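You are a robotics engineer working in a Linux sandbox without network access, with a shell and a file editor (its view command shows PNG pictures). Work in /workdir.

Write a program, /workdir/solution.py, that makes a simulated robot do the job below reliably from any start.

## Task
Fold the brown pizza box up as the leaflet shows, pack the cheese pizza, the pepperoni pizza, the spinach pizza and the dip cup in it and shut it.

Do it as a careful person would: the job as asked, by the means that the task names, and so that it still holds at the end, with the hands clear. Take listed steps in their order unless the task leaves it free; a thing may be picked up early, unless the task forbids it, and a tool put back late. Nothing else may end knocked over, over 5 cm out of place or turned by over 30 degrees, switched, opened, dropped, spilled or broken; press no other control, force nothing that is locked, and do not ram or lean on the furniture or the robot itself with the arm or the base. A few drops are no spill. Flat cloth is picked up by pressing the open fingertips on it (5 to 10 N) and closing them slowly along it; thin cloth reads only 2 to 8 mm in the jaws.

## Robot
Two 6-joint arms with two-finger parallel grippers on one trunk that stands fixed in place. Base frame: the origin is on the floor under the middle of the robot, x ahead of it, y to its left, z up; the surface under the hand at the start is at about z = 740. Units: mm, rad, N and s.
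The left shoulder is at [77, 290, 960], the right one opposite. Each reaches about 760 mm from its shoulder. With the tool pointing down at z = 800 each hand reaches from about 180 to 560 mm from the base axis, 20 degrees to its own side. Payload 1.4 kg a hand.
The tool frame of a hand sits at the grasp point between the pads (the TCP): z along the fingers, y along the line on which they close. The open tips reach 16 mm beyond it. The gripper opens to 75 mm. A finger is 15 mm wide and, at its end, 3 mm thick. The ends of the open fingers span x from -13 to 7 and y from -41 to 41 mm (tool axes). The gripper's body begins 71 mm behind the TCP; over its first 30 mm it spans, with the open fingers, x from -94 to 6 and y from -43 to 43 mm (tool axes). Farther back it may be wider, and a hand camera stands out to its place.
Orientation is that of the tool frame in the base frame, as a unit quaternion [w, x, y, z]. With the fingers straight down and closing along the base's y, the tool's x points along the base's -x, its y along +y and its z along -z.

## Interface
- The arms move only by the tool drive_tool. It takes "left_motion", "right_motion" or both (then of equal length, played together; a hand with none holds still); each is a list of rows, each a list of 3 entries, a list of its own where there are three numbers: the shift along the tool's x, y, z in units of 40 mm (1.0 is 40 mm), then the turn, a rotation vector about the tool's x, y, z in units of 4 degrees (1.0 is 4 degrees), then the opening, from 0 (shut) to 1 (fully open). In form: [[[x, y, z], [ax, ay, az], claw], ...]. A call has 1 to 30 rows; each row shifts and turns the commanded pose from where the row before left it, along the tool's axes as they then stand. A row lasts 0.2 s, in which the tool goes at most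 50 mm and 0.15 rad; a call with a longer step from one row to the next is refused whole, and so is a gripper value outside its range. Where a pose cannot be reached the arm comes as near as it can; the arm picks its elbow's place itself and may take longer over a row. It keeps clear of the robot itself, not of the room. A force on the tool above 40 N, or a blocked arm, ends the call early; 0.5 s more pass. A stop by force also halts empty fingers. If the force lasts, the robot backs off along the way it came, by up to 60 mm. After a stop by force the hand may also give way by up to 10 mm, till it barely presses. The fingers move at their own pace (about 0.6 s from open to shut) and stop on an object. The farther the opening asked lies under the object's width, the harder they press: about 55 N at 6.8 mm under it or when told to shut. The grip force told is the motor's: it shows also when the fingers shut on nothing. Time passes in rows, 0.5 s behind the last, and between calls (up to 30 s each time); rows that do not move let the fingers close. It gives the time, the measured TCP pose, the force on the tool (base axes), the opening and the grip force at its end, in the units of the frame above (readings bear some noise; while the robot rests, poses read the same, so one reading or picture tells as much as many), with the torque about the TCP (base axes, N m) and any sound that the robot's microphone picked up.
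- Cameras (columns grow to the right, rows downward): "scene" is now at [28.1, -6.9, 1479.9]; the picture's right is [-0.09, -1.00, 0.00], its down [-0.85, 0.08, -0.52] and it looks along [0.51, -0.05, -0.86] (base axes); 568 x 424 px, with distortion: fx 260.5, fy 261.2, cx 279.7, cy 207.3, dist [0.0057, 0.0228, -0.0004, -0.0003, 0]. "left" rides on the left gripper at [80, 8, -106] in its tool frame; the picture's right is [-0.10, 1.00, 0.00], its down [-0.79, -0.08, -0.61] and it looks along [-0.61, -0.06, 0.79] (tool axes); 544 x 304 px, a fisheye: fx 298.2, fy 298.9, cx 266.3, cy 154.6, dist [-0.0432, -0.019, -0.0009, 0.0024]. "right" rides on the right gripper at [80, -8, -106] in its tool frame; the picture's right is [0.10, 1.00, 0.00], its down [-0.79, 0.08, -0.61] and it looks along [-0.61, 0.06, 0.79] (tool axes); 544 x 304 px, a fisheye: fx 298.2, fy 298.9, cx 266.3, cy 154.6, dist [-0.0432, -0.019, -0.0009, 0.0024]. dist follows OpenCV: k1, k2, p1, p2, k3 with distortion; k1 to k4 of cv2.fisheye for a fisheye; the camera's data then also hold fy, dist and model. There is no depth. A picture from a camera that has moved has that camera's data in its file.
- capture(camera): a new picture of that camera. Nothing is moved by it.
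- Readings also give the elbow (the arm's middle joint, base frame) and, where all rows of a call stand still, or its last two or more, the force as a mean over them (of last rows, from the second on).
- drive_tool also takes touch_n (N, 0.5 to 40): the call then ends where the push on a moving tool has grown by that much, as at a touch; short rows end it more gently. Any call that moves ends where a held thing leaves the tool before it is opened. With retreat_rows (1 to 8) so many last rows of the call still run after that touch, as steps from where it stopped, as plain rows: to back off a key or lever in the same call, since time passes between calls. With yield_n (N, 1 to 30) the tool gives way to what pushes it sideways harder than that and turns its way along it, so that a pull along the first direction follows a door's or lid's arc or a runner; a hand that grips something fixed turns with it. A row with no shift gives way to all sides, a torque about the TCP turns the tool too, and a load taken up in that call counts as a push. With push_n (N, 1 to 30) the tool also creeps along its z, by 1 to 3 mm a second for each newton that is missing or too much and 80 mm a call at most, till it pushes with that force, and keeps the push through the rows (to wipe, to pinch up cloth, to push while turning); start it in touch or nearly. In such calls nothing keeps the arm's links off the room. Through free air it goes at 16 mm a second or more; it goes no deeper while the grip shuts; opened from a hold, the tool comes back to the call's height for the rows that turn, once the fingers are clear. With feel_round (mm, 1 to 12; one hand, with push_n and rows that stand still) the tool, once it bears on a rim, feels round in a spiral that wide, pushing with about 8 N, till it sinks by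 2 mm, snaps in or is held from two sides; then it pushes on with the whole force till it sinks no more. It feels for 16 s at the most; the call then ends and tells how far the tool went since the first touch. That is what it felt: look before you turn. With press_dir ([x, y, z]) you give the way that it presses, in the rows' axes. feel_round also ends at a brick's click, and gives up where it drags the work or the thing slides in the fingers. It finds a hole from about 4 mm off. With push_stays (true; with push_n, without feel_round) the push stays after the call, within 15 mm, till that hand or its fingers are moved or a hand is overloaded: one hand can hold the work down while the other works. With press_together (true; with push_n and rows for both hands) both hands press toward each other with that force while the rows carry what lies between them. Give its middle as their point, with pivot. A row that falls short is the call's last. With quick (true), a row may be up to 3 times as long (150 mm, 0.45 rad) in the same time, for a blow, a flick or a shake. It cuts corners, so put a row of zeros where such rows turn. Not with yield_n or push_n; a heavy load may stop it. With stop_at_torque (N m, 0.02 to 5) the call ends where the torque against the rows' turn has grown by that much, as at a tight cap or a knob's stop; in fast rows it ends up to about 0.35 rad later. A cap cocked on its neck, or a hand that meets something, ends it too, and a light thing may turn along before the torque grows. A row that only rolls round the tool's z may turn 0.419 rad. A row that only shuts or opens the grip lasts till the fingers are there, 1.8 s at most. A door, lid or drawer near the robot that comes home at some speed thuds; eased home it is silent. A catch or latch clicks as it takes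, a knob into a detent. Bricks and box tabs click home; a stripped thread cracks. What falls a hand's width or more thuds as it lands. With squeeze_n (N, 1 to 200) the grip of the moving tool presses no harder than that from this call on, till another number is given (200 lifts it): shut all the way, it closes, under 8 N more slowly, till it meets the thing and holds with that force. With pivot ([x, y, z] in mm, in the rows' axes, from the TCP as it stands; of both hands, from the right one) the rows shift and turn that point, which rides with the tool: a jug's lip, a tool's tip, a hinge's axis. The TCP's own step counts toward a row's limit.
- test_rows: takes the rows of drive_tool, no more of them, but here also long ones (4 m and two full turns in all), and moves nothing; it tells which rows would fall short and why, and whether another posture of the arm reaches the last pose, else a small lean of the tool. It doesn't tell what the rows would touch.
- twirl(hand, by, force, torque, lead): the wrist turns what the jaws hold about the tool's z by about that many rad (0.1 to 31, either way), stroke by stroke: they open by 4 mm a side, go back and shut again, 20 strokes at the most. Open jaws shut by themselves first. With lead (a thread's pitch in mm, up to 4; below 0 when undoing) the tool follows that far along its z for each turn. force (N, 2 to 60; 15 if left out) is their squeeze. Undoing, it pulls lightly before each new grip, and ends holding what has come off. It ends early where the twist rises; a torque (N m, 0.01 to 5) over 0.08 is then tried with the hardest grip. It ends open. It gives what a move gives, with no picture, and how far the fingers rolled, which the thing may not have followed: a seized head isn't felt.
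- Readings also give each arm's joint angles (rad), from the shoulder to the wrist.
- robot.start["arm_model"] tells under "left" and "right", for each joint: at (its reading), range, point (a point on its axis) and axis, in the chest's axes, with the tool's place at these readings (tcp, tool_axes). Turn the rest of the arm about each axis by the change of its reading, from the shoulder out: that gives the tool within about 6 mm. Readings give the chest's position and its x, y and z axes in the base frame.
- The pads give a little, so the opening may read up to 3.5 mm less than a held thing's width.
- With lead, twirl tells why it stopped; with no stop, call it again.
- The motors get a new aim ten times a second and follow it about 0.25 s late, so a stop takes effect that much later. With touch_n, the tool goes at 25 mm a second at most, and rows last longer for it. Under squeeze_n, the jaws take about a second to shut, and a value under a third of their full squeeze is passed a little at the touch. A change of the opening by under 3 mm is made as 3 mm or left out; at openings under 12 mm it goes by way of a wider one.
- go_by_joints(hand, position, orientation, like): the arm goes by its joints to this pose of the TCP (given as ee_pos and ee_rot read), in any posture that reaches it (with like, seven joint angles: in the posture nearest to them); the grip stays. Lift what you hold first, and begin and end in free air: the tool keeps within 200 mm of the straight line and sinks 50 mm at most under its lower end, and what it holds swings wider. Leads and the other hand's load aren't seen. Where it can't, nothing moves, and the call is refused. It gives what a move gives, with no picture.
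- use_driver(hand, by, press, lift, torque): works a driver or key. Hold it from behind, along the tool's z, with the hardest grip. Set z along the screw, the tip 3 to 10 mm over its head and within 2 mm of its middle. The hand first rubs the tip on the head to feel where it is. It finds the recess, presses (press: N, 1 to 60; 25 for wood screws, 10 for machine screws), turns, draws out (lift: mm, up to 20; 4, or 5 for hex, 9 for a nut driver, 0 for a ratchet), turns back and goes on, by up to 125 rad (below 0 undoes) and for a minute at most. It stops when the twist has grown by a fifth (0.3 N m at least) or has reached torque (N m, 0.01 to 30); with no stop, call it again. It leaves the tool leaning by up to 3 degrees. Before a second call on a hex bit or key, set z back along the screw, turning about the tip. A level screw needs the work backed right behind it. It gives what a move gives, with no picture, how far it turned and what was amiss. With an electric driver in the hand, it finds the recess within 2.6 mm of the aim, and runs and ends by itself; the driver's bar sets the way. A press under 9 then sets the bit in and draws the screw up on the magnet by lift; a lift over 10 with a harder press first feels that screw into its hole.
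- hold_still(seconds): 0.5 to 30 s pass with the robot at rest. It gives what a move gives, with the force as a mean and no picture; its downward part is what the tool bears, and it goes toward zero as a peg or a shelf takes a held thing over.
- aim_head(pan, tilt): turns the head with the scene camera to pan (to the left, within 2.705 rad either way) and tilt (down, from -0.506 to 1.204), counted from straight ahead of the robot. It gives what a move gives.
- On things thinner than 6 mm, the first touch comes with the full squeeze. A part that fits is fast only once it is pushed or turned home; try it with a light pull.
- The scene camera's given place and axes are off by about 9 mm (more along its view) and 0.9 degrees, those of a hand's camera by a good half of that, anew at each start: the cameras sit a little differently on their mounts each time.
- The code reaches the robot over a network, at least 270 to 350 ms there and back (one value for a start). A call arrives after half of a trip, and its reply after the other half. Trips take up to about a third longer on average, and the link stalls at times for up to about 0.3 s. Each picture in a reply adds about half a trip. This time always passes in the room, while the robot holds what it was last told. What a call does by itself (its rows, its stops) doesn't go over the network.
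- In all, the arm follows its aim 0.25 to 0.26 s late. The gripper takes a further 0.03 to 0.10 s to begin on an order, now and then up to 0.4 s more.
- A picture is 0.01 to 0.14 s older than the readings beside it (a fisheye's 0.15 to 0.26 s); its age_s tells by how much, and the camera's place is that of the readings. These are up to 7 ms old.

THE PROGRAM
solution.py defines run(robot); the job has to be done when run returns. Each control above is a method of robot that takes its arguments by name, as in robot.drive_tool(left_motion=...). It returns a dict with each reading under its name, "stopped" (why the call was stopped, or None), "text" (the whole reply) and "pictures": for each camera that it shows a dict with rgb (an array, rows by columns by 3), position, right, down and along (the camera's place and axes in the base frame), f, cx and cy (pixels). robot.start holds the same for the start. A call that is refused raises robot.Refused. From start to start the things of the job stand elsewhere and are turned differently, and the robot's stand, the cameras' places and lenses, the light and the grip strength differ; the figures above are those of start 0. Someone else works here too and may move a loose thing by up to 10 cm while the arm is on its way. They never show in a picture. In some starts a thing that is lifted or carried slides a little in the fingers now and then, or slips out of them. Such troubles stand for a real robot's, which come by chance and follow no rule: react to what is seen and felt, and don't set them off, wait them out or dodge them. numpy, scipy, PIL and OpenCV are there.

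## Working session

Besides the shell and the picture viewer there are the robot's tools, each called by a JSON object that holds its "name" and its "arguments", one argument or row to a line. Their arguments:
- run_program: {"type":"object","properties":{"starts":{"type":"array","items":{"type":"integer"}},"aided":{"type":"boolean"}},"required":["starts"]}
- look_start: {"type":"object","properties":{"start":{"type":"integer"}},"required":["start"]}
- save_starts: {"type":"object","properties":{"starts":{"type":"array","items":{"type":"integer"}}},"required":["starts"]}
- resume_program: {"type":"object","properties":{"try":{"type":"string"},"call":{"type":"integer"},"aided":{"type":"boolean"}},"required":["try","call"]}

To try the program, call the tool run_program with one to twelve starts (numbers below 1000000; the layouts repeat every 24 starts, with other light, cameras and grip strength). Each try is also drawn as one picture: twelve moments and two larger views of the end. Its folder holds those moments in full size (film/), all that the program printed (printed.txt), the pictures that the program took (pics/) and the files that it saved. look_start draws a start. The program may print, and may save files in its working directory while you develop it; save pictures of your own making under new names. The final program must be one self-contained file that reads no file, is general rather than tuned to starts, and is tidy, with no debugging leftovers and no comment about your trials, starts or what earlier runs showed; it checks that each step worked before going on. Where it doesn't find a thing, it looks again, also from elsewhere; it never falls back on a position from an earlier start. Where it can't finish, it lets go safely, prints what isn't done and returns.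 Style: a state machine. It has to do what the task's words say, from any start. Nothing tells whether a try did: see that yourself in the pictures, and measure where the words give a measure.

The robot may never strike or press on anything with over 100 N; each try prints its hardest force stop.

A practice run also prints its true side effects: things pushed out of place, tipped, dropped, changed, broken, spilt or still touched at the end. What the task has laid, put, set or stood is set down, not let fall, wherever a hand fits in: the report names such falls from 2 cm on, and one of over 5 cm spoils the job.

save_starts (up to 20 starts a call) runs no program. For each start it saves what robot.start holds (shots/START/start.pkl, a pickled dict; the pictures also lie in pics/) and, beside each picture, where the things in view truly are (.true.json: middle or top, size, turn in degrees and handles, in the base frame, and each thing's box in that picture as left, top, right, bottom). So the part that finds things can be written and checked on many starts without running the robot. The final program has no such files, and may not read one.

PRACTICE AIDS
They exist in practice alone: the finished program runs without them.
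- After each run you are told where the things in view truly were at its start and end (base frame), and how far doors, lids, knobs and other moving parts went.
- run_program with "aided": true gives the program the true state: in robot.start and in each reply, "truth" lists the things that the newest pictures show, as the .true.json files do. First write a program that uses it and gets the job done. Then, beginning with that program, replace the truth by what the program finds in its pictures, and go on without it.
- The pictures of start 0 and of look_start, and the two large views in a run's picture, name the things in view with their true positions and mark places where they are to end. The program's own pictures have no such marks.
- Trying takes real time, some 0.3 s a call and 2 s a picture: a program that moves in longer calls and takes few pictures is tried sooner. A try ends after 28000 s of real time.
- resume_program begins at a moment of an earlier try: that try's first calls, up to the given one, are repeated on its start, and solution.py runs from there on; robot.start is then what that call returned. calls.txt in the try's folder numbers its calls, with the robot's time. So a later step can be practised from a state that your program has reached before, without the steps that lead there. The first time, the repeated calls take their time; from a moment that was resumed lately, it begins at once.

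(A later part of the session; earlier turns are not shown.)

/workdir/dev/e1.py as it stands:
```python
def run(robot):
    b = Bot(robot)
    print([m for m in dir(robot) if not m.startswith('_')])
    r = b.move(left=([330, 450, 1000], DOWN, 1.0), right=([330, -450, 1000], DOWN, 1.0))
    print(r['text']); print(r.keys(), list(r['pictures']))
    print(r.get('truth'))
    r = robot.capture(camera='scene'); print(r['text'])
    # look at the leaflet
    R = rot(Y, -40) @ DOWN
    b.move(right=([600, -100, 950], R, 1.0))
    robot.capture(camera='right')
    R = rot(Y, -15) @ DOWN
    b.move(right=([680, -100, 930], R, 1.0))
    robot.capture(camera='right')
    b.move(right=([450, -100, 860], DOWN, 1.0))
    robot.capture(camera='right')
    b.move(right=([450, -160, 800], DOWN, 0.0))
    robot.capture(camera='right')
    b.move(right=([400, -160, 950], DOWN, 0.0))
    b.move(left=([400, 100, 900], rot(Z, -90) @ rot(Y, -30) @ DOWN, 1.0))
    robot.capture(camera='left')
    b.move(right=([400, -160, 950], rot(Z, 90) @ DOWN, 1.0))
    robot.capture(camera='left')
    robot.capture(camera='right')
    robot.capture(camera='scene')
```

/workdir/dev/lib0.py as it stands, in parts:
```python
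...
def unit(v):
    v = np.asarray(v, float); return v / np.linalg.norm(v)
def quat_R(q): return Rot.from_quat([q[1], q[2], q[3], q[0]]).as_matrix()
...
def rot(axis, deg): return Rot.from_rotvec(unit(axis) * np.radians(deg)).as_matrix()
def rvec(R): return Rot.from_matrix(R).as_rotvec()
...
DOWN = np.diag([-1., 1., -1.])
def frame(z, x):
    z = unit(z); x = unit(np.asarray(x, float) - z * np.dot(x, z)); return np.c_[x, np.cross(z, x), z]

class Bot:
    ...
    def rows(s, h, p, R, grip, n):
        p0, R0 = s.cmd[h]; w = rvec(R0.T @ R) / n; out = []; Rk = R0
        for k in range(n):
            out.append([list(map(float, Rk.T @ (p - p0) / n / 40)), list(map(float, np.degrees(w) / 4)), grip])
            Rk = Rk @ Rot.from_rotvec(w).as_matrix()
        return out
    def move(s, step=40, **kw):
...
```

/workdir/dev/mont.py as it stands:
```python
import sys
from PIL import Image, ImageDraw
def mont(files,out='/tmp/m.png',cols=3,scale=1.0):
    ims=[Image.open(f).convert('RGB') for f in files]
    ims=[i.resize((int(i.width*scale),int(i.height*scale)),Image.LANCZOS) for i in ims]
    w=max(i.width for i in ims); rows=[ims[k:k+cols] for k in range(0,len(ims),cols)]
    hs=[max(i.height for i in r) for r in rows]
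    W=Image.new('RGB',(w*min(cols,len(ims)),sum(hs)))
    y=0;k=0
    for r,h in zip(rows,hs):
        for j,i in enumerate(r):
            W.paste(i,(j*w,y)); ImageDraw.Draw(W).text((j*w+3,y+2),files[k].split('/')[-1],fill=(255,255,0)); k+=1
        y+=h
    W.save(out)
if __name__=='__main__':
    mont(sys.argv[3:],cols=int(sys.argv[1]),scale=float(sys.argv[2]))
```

View /tmp/m.png

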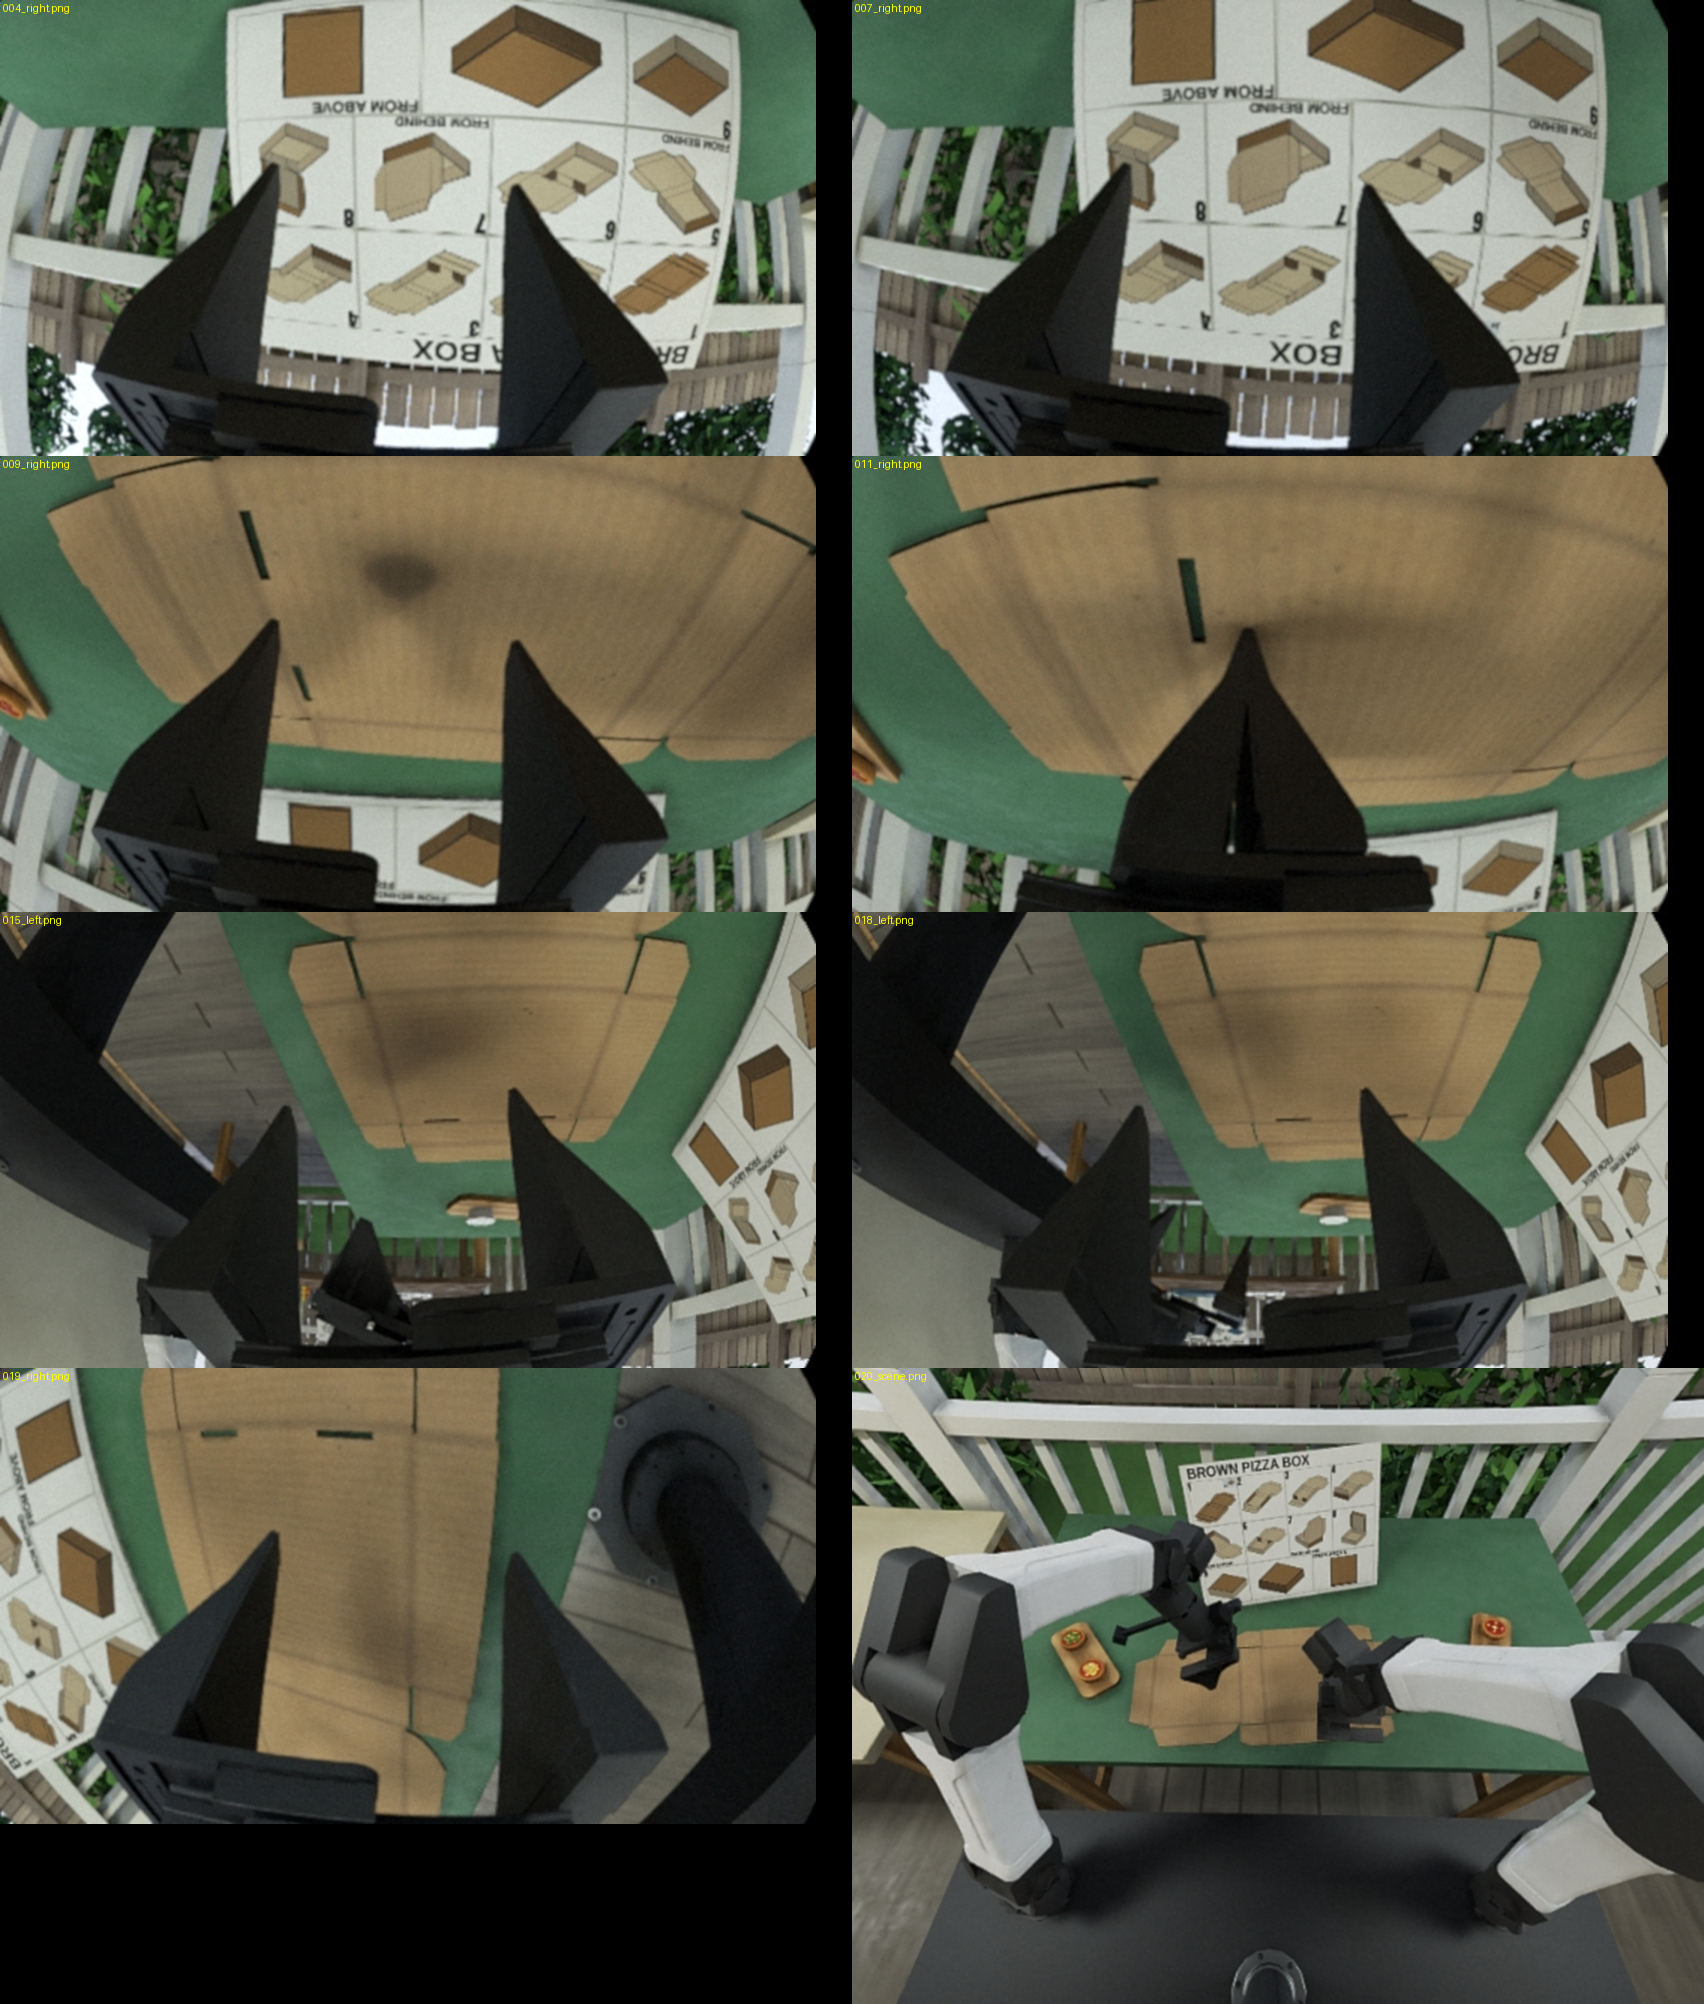

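```bash
cd /workdir/dev; cat > kin.py <<'E'
class Arm:
    """Kinematics of one arm from the model that the robot tells."""
    USED = [0, 1, 3, 4, 5, 6]
    def __init__(s, model, chest):
        u = s.USED
        s.at = np.array(model['at'])[u]; s.lo, s.hi = np.array(model['range'])[u].T
        s.point = np.array(model['point'])[u] + chest
        s.axis = np.array([unit(model['axis'][i]) for i in u])
        s.tcp = np.array(model['tcp']) + chest
        U, _, V = np.linalg.svd(np.array(model['tool_axes']).T); s.R0 = U @ V
        s.K = [np.cross(np.eye(3), a) for a in s.axis]; s.K2 = [k @ k for k in s.K]
    def fk(s, q, full=False):
        R = np.eye(3); t = np.zeros(3); pts = []; axs = []
        for i in range(6):
            pts.append(R @ s.point[i] + t); axs.append(R @ s.axis[i])
            a = q[i] - s.at[i]; Ri = np.eye(3) + np.sin(a) * s.K[i] + (1 - np.cos(a)) * s.K2[i]
            t = t + R @ (s.point[i] - Ri @ s.point[i]); R = R @ Ri
        p = R @ s.tcp + t
        if full: return p, R @ s.R0, np.array(pts), np.array(axs)
        return p, R @ s.R0
    def jac(s, q):
        p, R, pts, axs = s.fk(q, True)
        return p, R, np.r_[np.cross(axs, p - pts).T, axs.T]
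    def ik(s, p, R, q=None, margin=0.03, it=40):
        q = np.array([0, .4, 1.7, 1.0, 1.57, 0] if q is None else q, float); W = np.array([1, 1, 1, 200, 200, 200.])
        for k in range(it):
            pk, Rk, J = s.jac(q)
            e = np.r_[p - pk, rvec(R @ Rk.T)] * W; err = np.linalg.norm(e)
            if err < .1: break
            J = J * W[:, None]; d = np.linalg.solve(J.T @ J + 30 * np.eye(6), J.T @ e)
            q = np.clip(q + d * min(1, .4 / np.abs(d).max()), s.lo + margin, s.hi - margin)
        return q, err
E
cat > cam.py <<'E'
class Cam:
    def __init__(s, pic):
        s.rgb = pic.get('rgb'); s.p = np.array(pic['position'], float)
        U, _, V = np.linalg.svd(np.c_[pic['right'], pic['down'], pic['along']]); s.R = U @ V
        s.f = np.array([pic['f'], pic.get('fy', pic['f'])]); s.c = np.array([pic['cx'], pic['cy']])
        s.k = np.array(pic.get('dist', [0] * 5), float); s.fish = pic.get('model') == 'fisheye'
    def pixels(s, C):
        C = np.asarray(C, float); k = s.k
        if s.fish:
            r = np.hypot(C[..., 0], C[..., 1]) + 1e-9; t = np.minimum(np.arctan2(r, C[..., 2]), 1.45); t2 = t * t
            uv = C[..., :2] * (t * (1 + t2 * (k[0] + t2 * (k[1] + t2 * (k[2] + t2 * k[3])))) / r)[..., None]
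        else:
            z = np.maximum(C[..., 2], 1e-3); x = C[..., 0] / z; y = C[..., 1] / z; r2 = x * x + y * y
            g = 1 + r2 * (k[0] + r2 * (k[1] + r2 * k[4]))
            uv = np.stack([x * g + 2 * k[2] * x * y + k[3] * (r2 + 2 * x * x), y * g + k[2] * (r2 + 2 * y * y) + 2 * k[3] * x * y], -1)
        return uv * s.f + s.c
    def project(s, P): return s.pixels((np.asarray(P, float) - s.p) @ s.R)
    def rays(s, uv):
        uv = np.asarray(uv, float); sh = uv.shape[:-1]; K = np.array([[s.f[0], 0, s.c[0]], [0, s.f[1], s.c[1]], [0, 0, 1]])
        if s.fish:
            d = (uv - s.c) / s.f; td = np.linalg.norm(d, axis=-1) + 1e-9; t = td.copy(); k = s.k
            for _ in range(12):
                t2 = t * t; t = np.minimum(td / (1 + t2 * (k[0] + t2 * (k[1] + t2 * (k[2] + t2 * k[3])))), 1.45)
            v = np.concatenate([d * (np.sin(t) / td)[..., None], np.cos(t)[..., None]], -1)
        else:
            n = cv2.undistortPoints(uv.reshape(-1, 1, 2), K, s.k).reshape(sh + (2,))
            v = np.concatenate([n, np.ones(sh + (1,))], -1); v /= np.linalg.norm(v, axis=-1, keepdims=True)
        return v @ s.R.T
    def on_plane(s, uv, z):
        v = s.rays(uv); return s.p + v * ((z - s.p[2]) / v[..., 2])[..., None]
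    def warp(s, P):
        uv = s.project(P).astype(np.float32)
        return cv2.remap(s.rgb, uv[..., 0], uv[..., 1], cv2.INTER_LINEAR)
E
cat > base.py <<'E'
import json, glob
from PIL import Image
for f in ['lib0.py','kin.py','cam.py']: exec(open('/workdir/dev/'+f).read())
def loadpic(f):
    d=json.load(open(f.replace('.png','.json'))); d['rgb']=np.array(Image.open(f).convert('RGB')); return d
def start(s): return pickle.load(open(f'/workdir/shots/{s}/start.pkl','rb'))
def truth(s):
    th={}
    for c in ['scene','left','right']:
        for t in json.load(open(f'/workdir/shots/{s}/pics/000_{c}.true.json'))['things']: th[t['name']]=t
    return th
E
python3 - <<'E'
exec(open('/workdir/dev/base.py').read())
ims=[]
for s in range(24):
    st=start(s); c=Cam(st['pictures']['scene'])
    xs=np.arange(1000,100,-3.); ys=np.arange(800,-800,-3.)
    P=np.stack(np.broadcast_arrays(xs[:,None],ys[None,:],740.),-1)
    im=c.warp(P).copy()
    for x in range(200,1000,100): cv2.line(im,(0,int((1000-x)/3)),(12,int((1000-x)/3)),(255,255,0),1); cv2.putText(im,str(x),(14,int((1000-x)/3)+4),0,.3,(255,255,0))
    for y in (300,-300): cv2.circle(im,(int((800-y)/3),int(940/3)),int(530/3),(255,0,0),1)
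    cv2.putText(im,str(s),(500,20),0,.6,(255,0,0),2)
    ims.append(im)
Image.fromarray(np.vstack([np.hstack(ims[i*4:i*4+4]) for i in range(6)])).save('/tmp/a.png')
st=start(0)
print(st['arm_model']['left']['tool_axes'])
A=Arm(st['arm_model']['right'],np.array(st['chest position']))
for s in (2,3,12):
    t=start(s); q=np.array(t['right_joint angles'])[Arm.USED]; p,R=A.fk(q); print(p-t['right_ee_pos'],np.degrees(rvec(R@quat_R(t['right_ee_rot']).T)))
for tilt in (-40,-30,-20,-10,0,10,20,30,45,60):
  for z in (756,800,850,900):
    ok=[r for r in range(100,800,10) if A.ik(np.array([60+r,-300,z]),rot(Y,-tilt)@DOWN)[1]<1]
    print(tilt,z,(ok[0],ok[-1]) if ok else None,end=' | ')
  print()
E
```

```text
[[-0.9999, 0.0117, -0.0022], [0.0117, 0.9999, -0.0105], [0.002, -0.0105, -0.9999]]
[-0.1 -0.   0.1] [ 0.1 -0.  -0.1]
[ 0.5 -0.2  0.4] [-0. -0.  0.]
[-0.4  0.2  0. ] [ 0.1  0.1 -0. ]
-40 756 (100, 300) | -40 800 (100, 280) | -40 850 (100, 250) | -40 900 (100, 190) | 
-30 756 (100, 350) | -30 800 (100, 330) | -30 850 (100, 300) | -30 900 (100, 250) | 
-20 756 (100, 400) | -20 800 (100, 390) | -20 850 (100, 360) | -20 900 (100, 320) | 
-10 756 (100, 440) | -10 800 (100, 440) | -10 850 (100, 420) | -10 900 (100, 390) | 
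0 756 (100, 490) | 0 800 (100, 480) | 0 850 (100, 470) | 0 900 (100, 450) | 
10 756 (110, 530) | 10 800 (100, 520) | 10 850 (100, 510) | 10 900 (100, 500) | 
20 756 (150, 570) | 20 800 (110, 570) | 20 850 (100, 560) | 20 900 (100, 540) | 
30 756 (200, 610) | 30 800 (170, 610) | 30 850 (100, 600) | 30 900 (100, 590) | 
45 756 (260, 670) | 45 800 (250, 670) | 45 850 (140, 660) | 45 900 (120, 650) | 
60 756 (330, 720) | 60 800 (300, 720) | 60 850 (290, 720) | 60 900 (190, 710) | 
```

View /tmp/a.png

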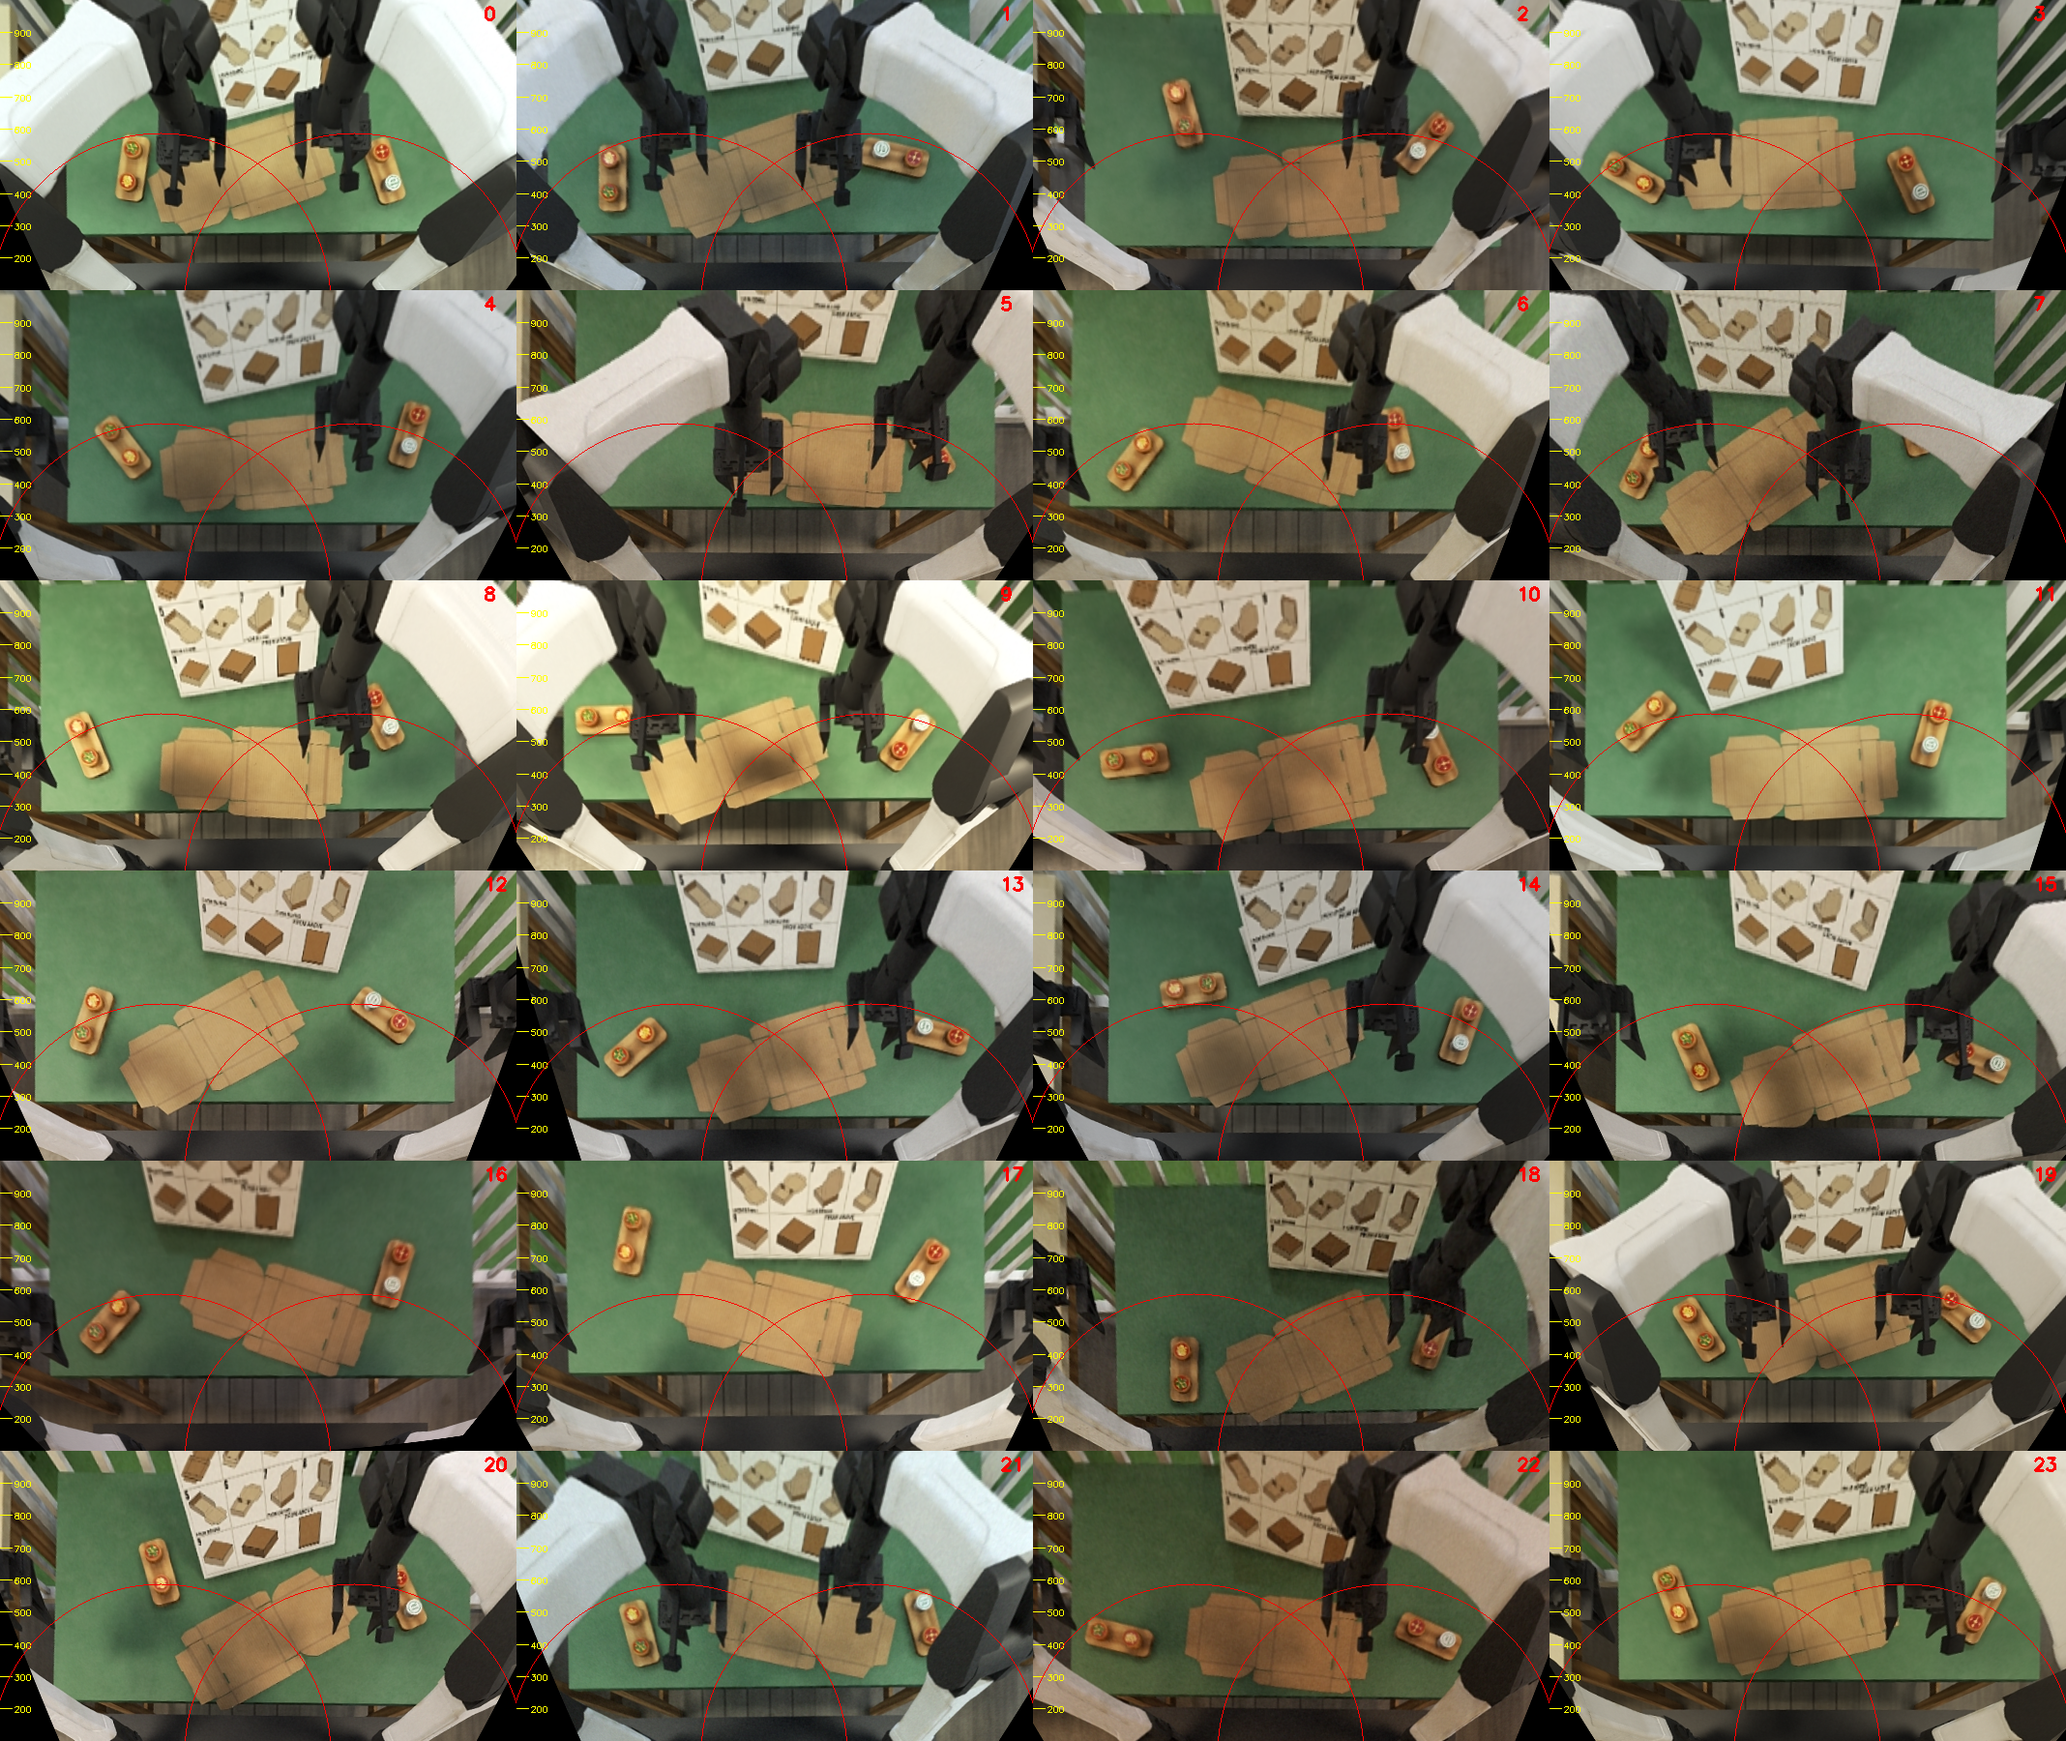

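```bash
cd /workdir/dev; cat > e2.py <<'E'
def run(robot):
    b = Bot(robot)
    r = robot.test_rows(right_motion=[[[0,0,1],[0,0,0],1],[[-10,0,0],[0,0,0],1]]); print(r)
    # right hand horizontal, pointing +y/+x ; left camera looks down on it
    zr = unit([0.6,0.8,0])
    b.move(right=([380, -100, 870], frame(zr, [0,0,1]), 1.0), left=([330, 200, 1050], rot(Y,-10)@DOWN, 1.0))
    Rl = rot(Z,-50)@rot(Y,5)@DOWN
    b.move(left=([390, -20, 985], Rl, 1.0))
    robot.capture(camera='left')
    b.move(right=([380, -100, 870], frame(zr, [0,0,1]), 0.0)); b.move(right=([380, -100, 870], frame(zr, [0,0,1]), 0.0))
    robot.capture(camera='left')
    b.move(right=([380, -100, 870], rot(zr,90)@frame(zr, [0,0,1]), 0.0))
    robot.capture(camera='left')
    b.move(right=([380, -100, 870], rot(zr,-90)@frame(zr, [0,0,1]), 0.0))
    robot.capture(camera='left')
    b.move(left=([300, 300, 1000], DOWN, 1.0))
    zr = unit([0.3,0.9,0.3])
    b.move(right=([230, 60, 1230], rot(zr,-90)@frame(zr, [0,0,1]), 0.0))
    robot.capture(camera='scene')
    b.move(right=([230, 60, 1230], rot(zr,-30)@frame(zr, [0,0,1]), 0.0))
    robot.capture(camera='scene')
    b.move(right=([230, 60, 1230], rot(zr,-30)@frame(zr, [0,0,1]), 1.0));b.move(right=([230, 60, 1230], rot(zr,-30)@frame(zr, [0,0,1]), 1.0))
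    robot.capture(camera='scene')
    b.move(right=([230, 60, 1230], rot(zr,60)@frame(zr, [0,0,1]), 1.0))
    robot.capture(camera='scene')
E
cat lib0.py e2.py > ../solution.py
```

```text
(no output)
```

{"name": "run_program", "arguments": {
  "starts": [12]
}}

```text
start 12: the program ran to its end; ended at 31 s after 21 calls; force stops 0; side effects: none; picture: runs/004_start12/film.png
truly, at the start (base frame, mm): brown pizza box middle [496.0, 67.0, 741.0], turned 29.0 degrees; cheese pizza middle [571.0, 489.0, 760.0], turned 71.0 degrees; brown pizza box inside top [496.0, 69.0, 743.0], turned 29.0 degrees; pepperoni pizza middle [508.0, -423.0, 760.0], turned 3.0 degrees; spinach pizza middle [476.0, 521.0, 760.0], turned 151.0 degrees; dip cup middle [569.0, -343.0, 762.0], turned -37.0 degrees; brown pizza box lid flap middle [330.0, 372.0, 741.0], turned to 0.0 degrees (shut 90.0, open 0.0); serving board middle [523.0, 505.0, 746.0], turned 71.0 degrees; brown pizza box right lid wing middle [475.0, 328.0, 741.0], turned to 0.0 degrees (shut 90.0, open 0.0); brown pizza box lid middle [383.0, 275.0, 741.0], turned to 0.0 degrees (shut 90.0, open 0.0); serving board middle [539.0, -383.0, 746.0], turned -37.0 degrees; brown pizza box left lid wing middle [289.0, 227.0, 741.0], turned to 0.0 degrees (shut 90.0, open 0.0)
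truly, at the end (base frame, mm): brown pizza box middle [496.0, 67.0, 741.0], turned 29.0 degrees; cheese pizza middle [571.0, 489.0, 760.0], turned 71.0 degrees; brown pizza box inside top [496.0, 69.0, 743.0], turned 29.0 degrees; pepperoni pizza middle [508.0, -423.0, 760.0], turned 3.0 degrees; spinach pizza middle [476.0, 521.0, 760.0], turned 151.0 degrees; dip cup middle [569.0, -343.0, 762.0], turned -37.0 degrees; brown pizza box left front ear middle [454.0, -96.0, 741.0], turned to -0.0 degrees (shut 90.0, open 0.0); brown pizza box left side middle [395.0, 12.0, 741.0], turned to 0.0 degrees (shut 90.0, open 0.0); brown pizza box left back ear middle [338.0, 117.0, 741.0], turned to 0.0 degrees (shut 90.0, open 0.0); brown pizza box lid flap middle [330.0, 372.0, 741.0], turned to 0.0 degrees (shut 90.0, open 0.0); brown pizza box front wall middle [554.0, -39.0, 741.0], turned to -0.0 degrees (shut 90.0, open 0.0); brown pizza box left lid wing middle [289.0, 227.0, 741.0], turned to 0.0 degrees (shut 90.0, open 0.0); brown pizza box wall top middle [567.0, -63.0, 741.0], turned to -0.0 degrees (shut 90.0, open 0.0); brown pizza box inner wall middle [580.0, -87.0, 741.0], turned to 0.0 degrees (shut 90.0, open 0.0); brown pizza box lid middle [383.0, 275.0, 741.0], turned to 0.0 degrees (shut 90.0, open 0.0); brown pizza box back wall middle [439.0, 173.0, 741.0], turned to -0.0 degrees (shut 90.0, open 0.0)
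truly, parts that move: brown pizza box lid flap turns from 90 (shut) to 0 (open) degrees: 0 at the start, 0 to 0 on the way, 0 at the end; brown pizza box right lid wing turns from 90 (shut) to 0 (open) degrees: 0 at the start, 0 to 0 on the way, 0 at the end; brown pizza box lid turns from 90 (shut) to 0 (open) degrees: 0 at the start, 0 to 0 on the way, 0 at the end; brown pizza box left lid wing turns from 90 (shut) to 0 (open) degrees: 0 at the start, 0 to 0 on the way, 0 at the end; brown pizza box left front ear turns from 90 (shut) to 0 (open) degrees: -0 at the start, -0 to -0 on the way, -0 at the end; brown pizza box left side turns from 90 (shut) to 0 (open) degrees: 0 at the start, 0 to 0 on the way, 0 at the end; brown pizza box wall top turns from 90 (shut) to 0 (open) degrees: -0 at the start, -0 to -0 on the way, -0 at the end; brown pizza box front wall turns from 90 (shut) to 0 (open) degrees: -0 at the start, -0 to -0 on the way, -0 at the end
{'stopped': None, 'text': 'right hand would fall short: row 2 (row 2: joint 4 at its end (1 is at the shoulder); short by 227.0 mm and 0.0 rad; no clear posture reaches the last pose from here)', 'right hand would fall short': 'row 2 (row 2: joint 4 at its end (1 is at the shoulder); short by 227.0 mm and 0.0 rad; no clear posture reaches the last pose from here)', 'pictures': {}}
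left cmd [ 330  200 1050] err [ -1.6  52.8 -14.7] rot [-0.3  1.3 -0.6] F [-4.7, 0.1, -2.4] w 75.0 None
right cmd [ 380 -100  870] err [-19.6 -65.9  23.5] rot [-20.   -9.2  19. ] F [-0.3, -1.8, 2.9] w 75.0 None
left cmd [390 -20 985] err [-21.4 133.7   8.3] rot [-2.6 -4.6 19.2] F [-5.7, 3.9, -2.6] w 75.0 None
right cmd [ 380 -100  870] err [-19.2 -66.5  24.2] rot [-19.9  -9.2  18.8] F [-2.6, 0.4, 2.5] w 0.0 None
right cmd [ 380 -100  870] err [-19.1 -66.5  24.2] rot [-19.9  -9.2  18.8] F [-0.6, 1.2, 2.1] w 0.0 None
right cmd [ 380 -100  870] err [-19.6 -67.4  24.1] rot [-58.9 -89.8  24.2] F [-0.4, 1.6, -2.3] w 0.0 None
right cmd [ 380 -100  870] err [-21.7 -67.2  26.4] rot [-56.7 -88.1  24.2] F [1.1, -0.1, 1.2] w 0.0 None
left cmd [ 300  300 1000] err [-120.4   89.7  -12.1] rot [-1.5 -3.7 19.6] F [0.6, 1.8, 1.6] w 75.0 None
right cmd [ 230   60 1230] err [  15.6 -201.6 -453.5] rot [-54.6 -91.1   7.3] F [-0.5, -0.7, -3.8] w 0.0 None
right cmd [ 230   60 1230] err [  27.  -204.3 -453.6] rot [-56.7 -94.8   6.4] F [-0.2, 0.5, 3.3] w 0.0 None
right cmd [ 230   60 1230] err [  17.9 -200.9 -447.8] rot [-53.6 -91.9   6.2] F [-4.5, -4.0, 3.9] w 74.2 None
right cmd [ 230   60 1230] err [  17.9 -200.9 -447.8] rot [-53.6 -91.8   6.3] F [-4.6, -3.4, 4.5] w 74.2 None
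right cmd [ 230   60 1230] err [  22.5 -200.8 -445.4] rot [ -48.7 -173.1    2. ] F [-1.0, -3.4, 8.5] w 74.5 None
```

```bash
cd /workdir/dev; pip list 2>/dev/null | head -40; cat > bot.py <<'E'
import time, pickle
import numpy as np, cv2
from scipy.spatial.transform import Rotation as Rot
np.set_printoptions(precision=1, suppress=True, linewidth=200)

def unit(v):
    v = np.asarray(v, float); return v / np.linalg.norm(v)
def quat_R(q): return Rot.from_quat([q[1], q[2], q[3], q[0]]).as_matrix()
def R_quat(R):
    q = Rot.from_matrix(R).as_quat(); return [float(q[3]), float(q[0]), float(q[1]), float(q[2])]
def rot(axis, deg): return Rot.from_rotvec(unit(axis) * np.radians(deg)).as_matrix()
def rvec(R): return Rot.from_matrix(R).as_rotvec()
def rmat(w): return Rot.from_rotvec(w).as_matrix()
def V(*a): return np.array(a, float)
X, Y, Z = np.eye(3)
DOWN = np.diag([-1., 1., -1.])
HANDS = ('left', 'right')
def frame(z, x):
    z = unit(z); x = unit(np.asarray(x, float) - z * np.dot(x, z)); return np.c_[x, np.cross(z, x), z]
KNOWN = ('clock', 'left_', 'right_', 'chest', 'head pan', 'left joints allow', 'right joints allow')

class Bot:
    def __init__(s, robot, model=None):
        s.robot = robot; s.r = robot.start; s.cmd = {}; s.grip = {}; s.arm = {}; s.n = 0; s.verbose = True
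        model = robot.start.get('arm_model') or model
        for h in HANDS:
            s.cmd[h] = s.pose(h); s.grip[h] = float(np.clip(s.r[h + '_width'] / 75, 0, 1))
            s.arm[h] = Arm(model[h], V(0, 0, 960))
    def pose(s, h): return np.array(s.r[h + '_ee_pos'], float), quat_R(s.r[h + '_ee_rot'])
    def q(s, h): return np.array(s.r[h + '_joint angles'])[Arm.USED]
    def F(s, h): return np.array(s.r[h + '_force'])
    def play(s, paths, **kw):
        """paths: hand -> list of (p, R, grip), one for each row"""
        n = max(len(v) for v in paths.values()); rows = {}
        for h, path in paths.items():
            path = list(path) + [path[-1]] * (n - len(path)); p0, R0 = s.cmd[h]; rows[h] = []
            for p, R, g in path:
                rows[h].append([(R0.T @ (p - p0) / 40).tolist(), (np.degrees(rvec(R0.T @ R)) / 4).tolist(), float(g)]); p0, R0 = p, R
        for i in range(0, n, 30):
            s.r = s.robot.drive_tool(**{h + '_motion': v[i:i + 30] for h, v in rows.items()}, **kw); s.n += 1
            extra = [l for l in s.r['text'].split('\n') if not l.startswith(KNOWN)]
            if extra: print('   !!', extra)
            if s.r['stopped']: break
        for h, path in paths.items():
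            p, R, g = path[-1]; pm, Rm = s.pose(h); s.cmd[h] = (p, R); s.grip[h] = g
            if s.verbose: print(f'#{s.n} t={s.r["clock"]}', h, 'at', pm, 'err', pm - p, 'rot', np.degrees(rvec(Rm @ R.T)), 'F', s.F(h), 'w', s.r[h + '_width'], s.r['stopped'] or '')
            if s.r['stopped'] or any('short' in l for l in extra if l.startswith(h)): s.cmd[h] = (pm, Rm)
        return s.r
    def line(s, h, p, R=None, g=None, step=40, turn=.13, n=1, frm=None):
        p0, R0 = frm or s.cmd[h]; p = np.array(p, float); R = R0 if R is None else R; g = s.grip[h] if g is None else g
        w = rvec(R @ R0.T); n = max(n, int(np.ceil(max(np.linalg.norm(p - p0) / step, np.linalg.norm(w) / turn))))
        return [(p0 + (p - p0) * k / n, rmat(w * k / n) @ R0, g) for k in range(1, n + 1)]
    def arc(s, h, p, R, g=None):
        A = s.arm[h]; g = s.grip[h] if g is None else g; p = np.array(p, float)
        q0, _ = A.ik(*s.cmd[h], s.q(h), margin=0); q1, e = A.ik(p, R)
        if e > 1: print('   unreachable', h, p, e)
        for n in range(1, 200):
            P = [A.fk(q0 + (q1 - q0) * k / n) for k in range(n + 1)]
            if all(np.linalg.norm(a[0] - b[0]) < 42 and np.linalg.norm(rvec(a[1].T @ b[1])) < .135 for a, b in zip(P, P[1:])): break
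        return [(a, b, g) for a, b in P[1:]]
    def go(s, **goals): return s.play({h: s.arc(h, *v) for h, v in goals.items()})
    def move(s, h, p, R=None, g=None, step=40, n=1, **kw): return s.play({h: s.line(h, p, R, g, step, n=n)}, **kw)
    def by(s, h, d, **kw): return s.move(h, s.cmd[h][0] + d, **kw)
    def snap(s, c):
        s.r = r = dict(s.r, **s.robot.capture(camera=c)); s.n += 1
        if 'truth' in r: s.show(r['truth'])
        return Cam(r['pictures'][c])
    def show(s, truth):
        s.truth = getattr(s, 'truth', {}); s.truth.update({t['name']: t for t in truth})
        b = [t for t in truth if t['name'] == 'brown pizza box']
        print(f'#{s.n} TRUTH', [(t['centre'], t['yaw'], t['tilt']) for t in b], {t['name'][16:]: t['now'] for t in truth if 'now' in t and abs(t['now']) > .4})
E
cat > mk.sh <<'E'
#!/bin/bash
cd /workdir/dev; cat bot.py kin.py cam.py "$@" > ../solution.py
E
chmod +x mk.sh; sed -i "s/'lib0.py'/'bot.py'/" base.py
cat > e2.py <<'E'
def run(robot):
    b = Bot(robot)
    zr = unit([0.75,0.66,-0.2]); p=V(430,0,850)
    b.go(right=(p, frame(zr, [0,0,-1]), 1.0), left=([330, 300, 950], DOWN, 1.0))
    robot.capture(camera='scene')
    b.go(left=([330, 120, 900], rot(Z,-45)@rot(Y,-30)@DOWN, 1.0))
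    robot.capture(camera='left')
    b.go(right=(p, rot(zr,90)@frame(zr, [0,0,-1]), 1.0))
    robot.capture(camera='left')
    b.go(right=(p, rot(zr,-90)@frame(zr, [0,0,-1]), 1.0))
    robot.capture(camera='left')
    b.go(left=([300, 400, 950], DOWN, 1.0))
    zr = unit([0.4,0.9,0.2]); p=V(250,100,1200)
    b.go(right=(p, rot(zr,-90)@frame(zr, [0,0,-1]), 0.0))
    robot.capture(camera='scene')
    b.go(right=(p, rot(zr,-30)@frame(zr, [0,0,-1]), 0.0))
    robot.capture(camera='scene')
    b.go(right=(p, rot(zr,20)@frame(zr, [0,0,-1]), 1.0))
    robot.capture(camera='scene')
    b.go(right=(p, rot(zr,60)@frame(zr, [0,0,-1]), 1.0))
    robot.capture(camera='scene')
    b.go(right=(p, rot(zr,110)@frame(zr, [0,0,-1]), 1.0))
    robot.capture(camera='scene')
E
./mk.sh e2.py
```

```text
(no output)
```

{"name": "run_program", "arguments": {
  "starts": [12],
  "aided": true
}}

```text
start 12: the program ran to its end; ended at 34 s after 19 calls; force stops 1, the hardest at 53 N; side effects: none; picture: runs/005_start12/film.png
truly, at the start (base frame, mm): brown pizza box middle [496.0, 67.0, 741.0], turned 29.0 degrees; cheese pizza middle [571.0, 489.0, 760.0], turned 71.0 degrees; brown pizza box inside top [496.0, 69.0, 743.0], turned 29.0 degrees; pepperoni pizza middle [508.0, -423.0, 760.0], turned 3.0 degrees; spinach pizza middle [476.0, 521.0, 760.0], turned 151.0 degrees; dip cup middle [569.0, -343.0, 762.0], turned -37.0 degrees; brown pizza box lid flap middle [330.0, 372.0, 741.0], turned to 0.0 degrees (shut 90.0, open 0.0); serving board middle [523.0, 505.0, 746.0], turned 71.0 degrees; brown pizza box right lid wing middle [475.0, 328.0, 741.0], turned to 0.0 degrees (shut 90.0, open 0.0); brown pizza box lid middle [383.0, 275.0, 741.0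], turned to 0.0 degrees (shut 90.0, open 0.0); serving board middle [539.0, -383.0, 746.0], turned -37.0 degrees; brown pizza box left lid wing middle [289.0, 227.0, 741.0], turned to 0.0 degrees (shut 90.0, open 0.0)
truly, at the end (base frame, mm): brown pizza box middle [496.0, 67.0, 741.0], turned 29.0 degrees; cheese pizza middle [571.0, 489.0, 760.0], turned 71.0 degrees; brown pizza box inside top [496.0, 69.0, 743.0], turned 29.0 degrees; pepperoni pizza middle [508.0, -423.0, 760.0], turned 3.0 degrees; spinach pizza middle [476.0, 521.0, 760.0], turned 151.0 degrees; dip cup middle [569.0, -343.0, 762.0], turned -37.0 degrees; brown pizza box lid flap middle [330.0, 372.0, 741.0], turned to 0.0 degrees (shut 90.0, open 0.0); brown pizza box lid middle [383.0, 275.0, 741.0], turned to 0.0 degrees (shut 90.0, open 0.0); brown pizza box left lid wing middle [289.0, 227.0, 741.0], turned to 0.0 degrees (shut 90.0, open 0.0); brown pizza box right lid wing middle [475.0, 328.0, 741.0], turned to 0.0 degrees (shut 90.0, open 0.0); serving board middle [523.0, 505.0, 746.0], turned 71.0 degrees; brown pizza box back wall middle [439.0, 173.0, 741.0], turned to -0.0 degrees (shut 90.0, open 0.0); brown pizza box left back ear middle [338.0, 117.0, 741.0], turned to 0.0 degrees (shut 90.0, open 0.0); brown pizza box right back ear middle [540.0, 228.0, 741.0], turned to 0.0 degrees (shut 90.0, open 0.0)
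truly, parts that move: brown pizza box lid flap turns from 90 (shut) to 0 (open) degrees: 0 at the start, 0 to 0 on the way, 0 at the end; brown pizza box right lid wing turns from 90 (shut) to 0 (open) degrees: 0 at the start, 0 to 0 on the way, 0 at the end; brown pizza box lid turns from 90 (shut) to 0 (open) degrees: 0 at the start, 0 to 0 on the way, 0 at the end; brown pizza box left lid wing turns from 90 (shut) to 0 (open) degrees: 0 at the start, 0 to 0 on the way, 0 at the end; brown pizza box left side turns from 90 (shut) to 0 (open) degrees: 0 at the start, 0 to 0 on the way, 0 at the end; brown pizza box left front ear turns from 90 (shut) to 0 (open) degrees: -0 at the start, -0 to -0 on the way, -0 at the end; brown pizza box front wall turns from 90 (shut) to 0 (open) degrees: -0 at the start, -0 to -0 on the way, -0 at the end; brown pizza box wall top turns from 90 (shut) to 0 (open) degrees: -0 at the start, -0 to -0 on the way, -0 at the end
#1 t=4.1 right at [427.   -0.9 840.2] err [-3.  -0.9 -9.8] rot [-1.9  1.3 -0.4] F [-0.2 -0.2  3.2] w 75.0 
#1 t=4.1 left at [329.5 299.9 948. ] err [-0.5 -0.1 -2. ] rot [-0.2  0.5 -0.5] F [ 3.8 -0.6  1.8] w 75.0 
#2 t=7.0 left at [327.5 122.3 898.1] err [-2.5  2.3 -1.9] rot [1.1 1.7 1.1] F [ 3.9 -2.   0.8] w 75.0 
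#3 t=10.8 right at [431.5  -1.6 846.4] err [ 1.5 -1.6 -3.6] rot [-2.1 -0.6 -0.3] F [-1.8 -0.8  3.7] w 75.0 
   !! ['stops so far: 1, the hardest at 53 N', 'stopped in row 14 (right hand): the force on the tool passed its limit at 53 N (the readings are from after the stop); the commanded pose is now the measured one']
#4 t=14.9 right at [400.   29.8 826.1] err [-30.   29.8 -23.9] rot [ 79.3  76.6 -15.6] F [-0.3 -0.3  6.6] w 75.0 stopped in row 14 (right hand): the force on the tool passed its limit at 53 N (the readings are from after the stop); the commanded pose is now the measured one
   !! ['stops so far: 1, the hardest at 53 N']
#5 t=17.9 left at [302.7 397.6 950.9] err [ 2.7 -2.4  0.9] rot [ 0.5 -0.8  1.1] F [-4.2 -1.1 -1.7] w 75.0 
   !! ['stops so far: 1, the hardest at 53 N']
#6 t=21.9 right at [ 258.2  100.6 1199.1] err [ 8.2  0.6 -0.9] rot [2.  2.3 0.1] F [ 0.  -0.8 -2.4] w 0.0 
   !! ['stops so far: 1, the hardest at 53 N']
#7 t=24.9 right at [ 262.3   98.1 1201.6] err [12.3 -1.9  1.6] rot [-0.1 -0.7 -1.7] F [-0.5  0.9 -2.6] w 0.0 
   !! ['stops so far: 1, the hardest at 53 N']
#8 t=27.6 right at [ 261.2   97.5 1201. ] err [11.2 -2.5  1. ] rot [-0.2 -1.  -1.6] F [-2.9 -3.1 -3.1] w 74.8 
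   !! ['stops so far: 1, the hardest at 53 N']
#9 t=30.2 right at [ 260.9   98.9 1195.2] err [10.9 -1.1 -4.8] rot [-1.2 -0.1 -1.7] F [-0.3 -0.1  1.8] w 74.8 
   !! ['stops so far: 1, the hardest at 53 N']
#10 t=32.9 right at [ 260.1   99.6 1196.4] err [10.1 -0.4 -3.6] rot [-1.1 -0.2 -1.6] F [-1.5  0.2  2.6] w 74.8
```

```bash
cd /workdir/runs/005_start12/pics; python3 /workdir/dev/mont.py 3 1.2 $(ls *.png | grep -v ^000)
```

```text
(no output)
```

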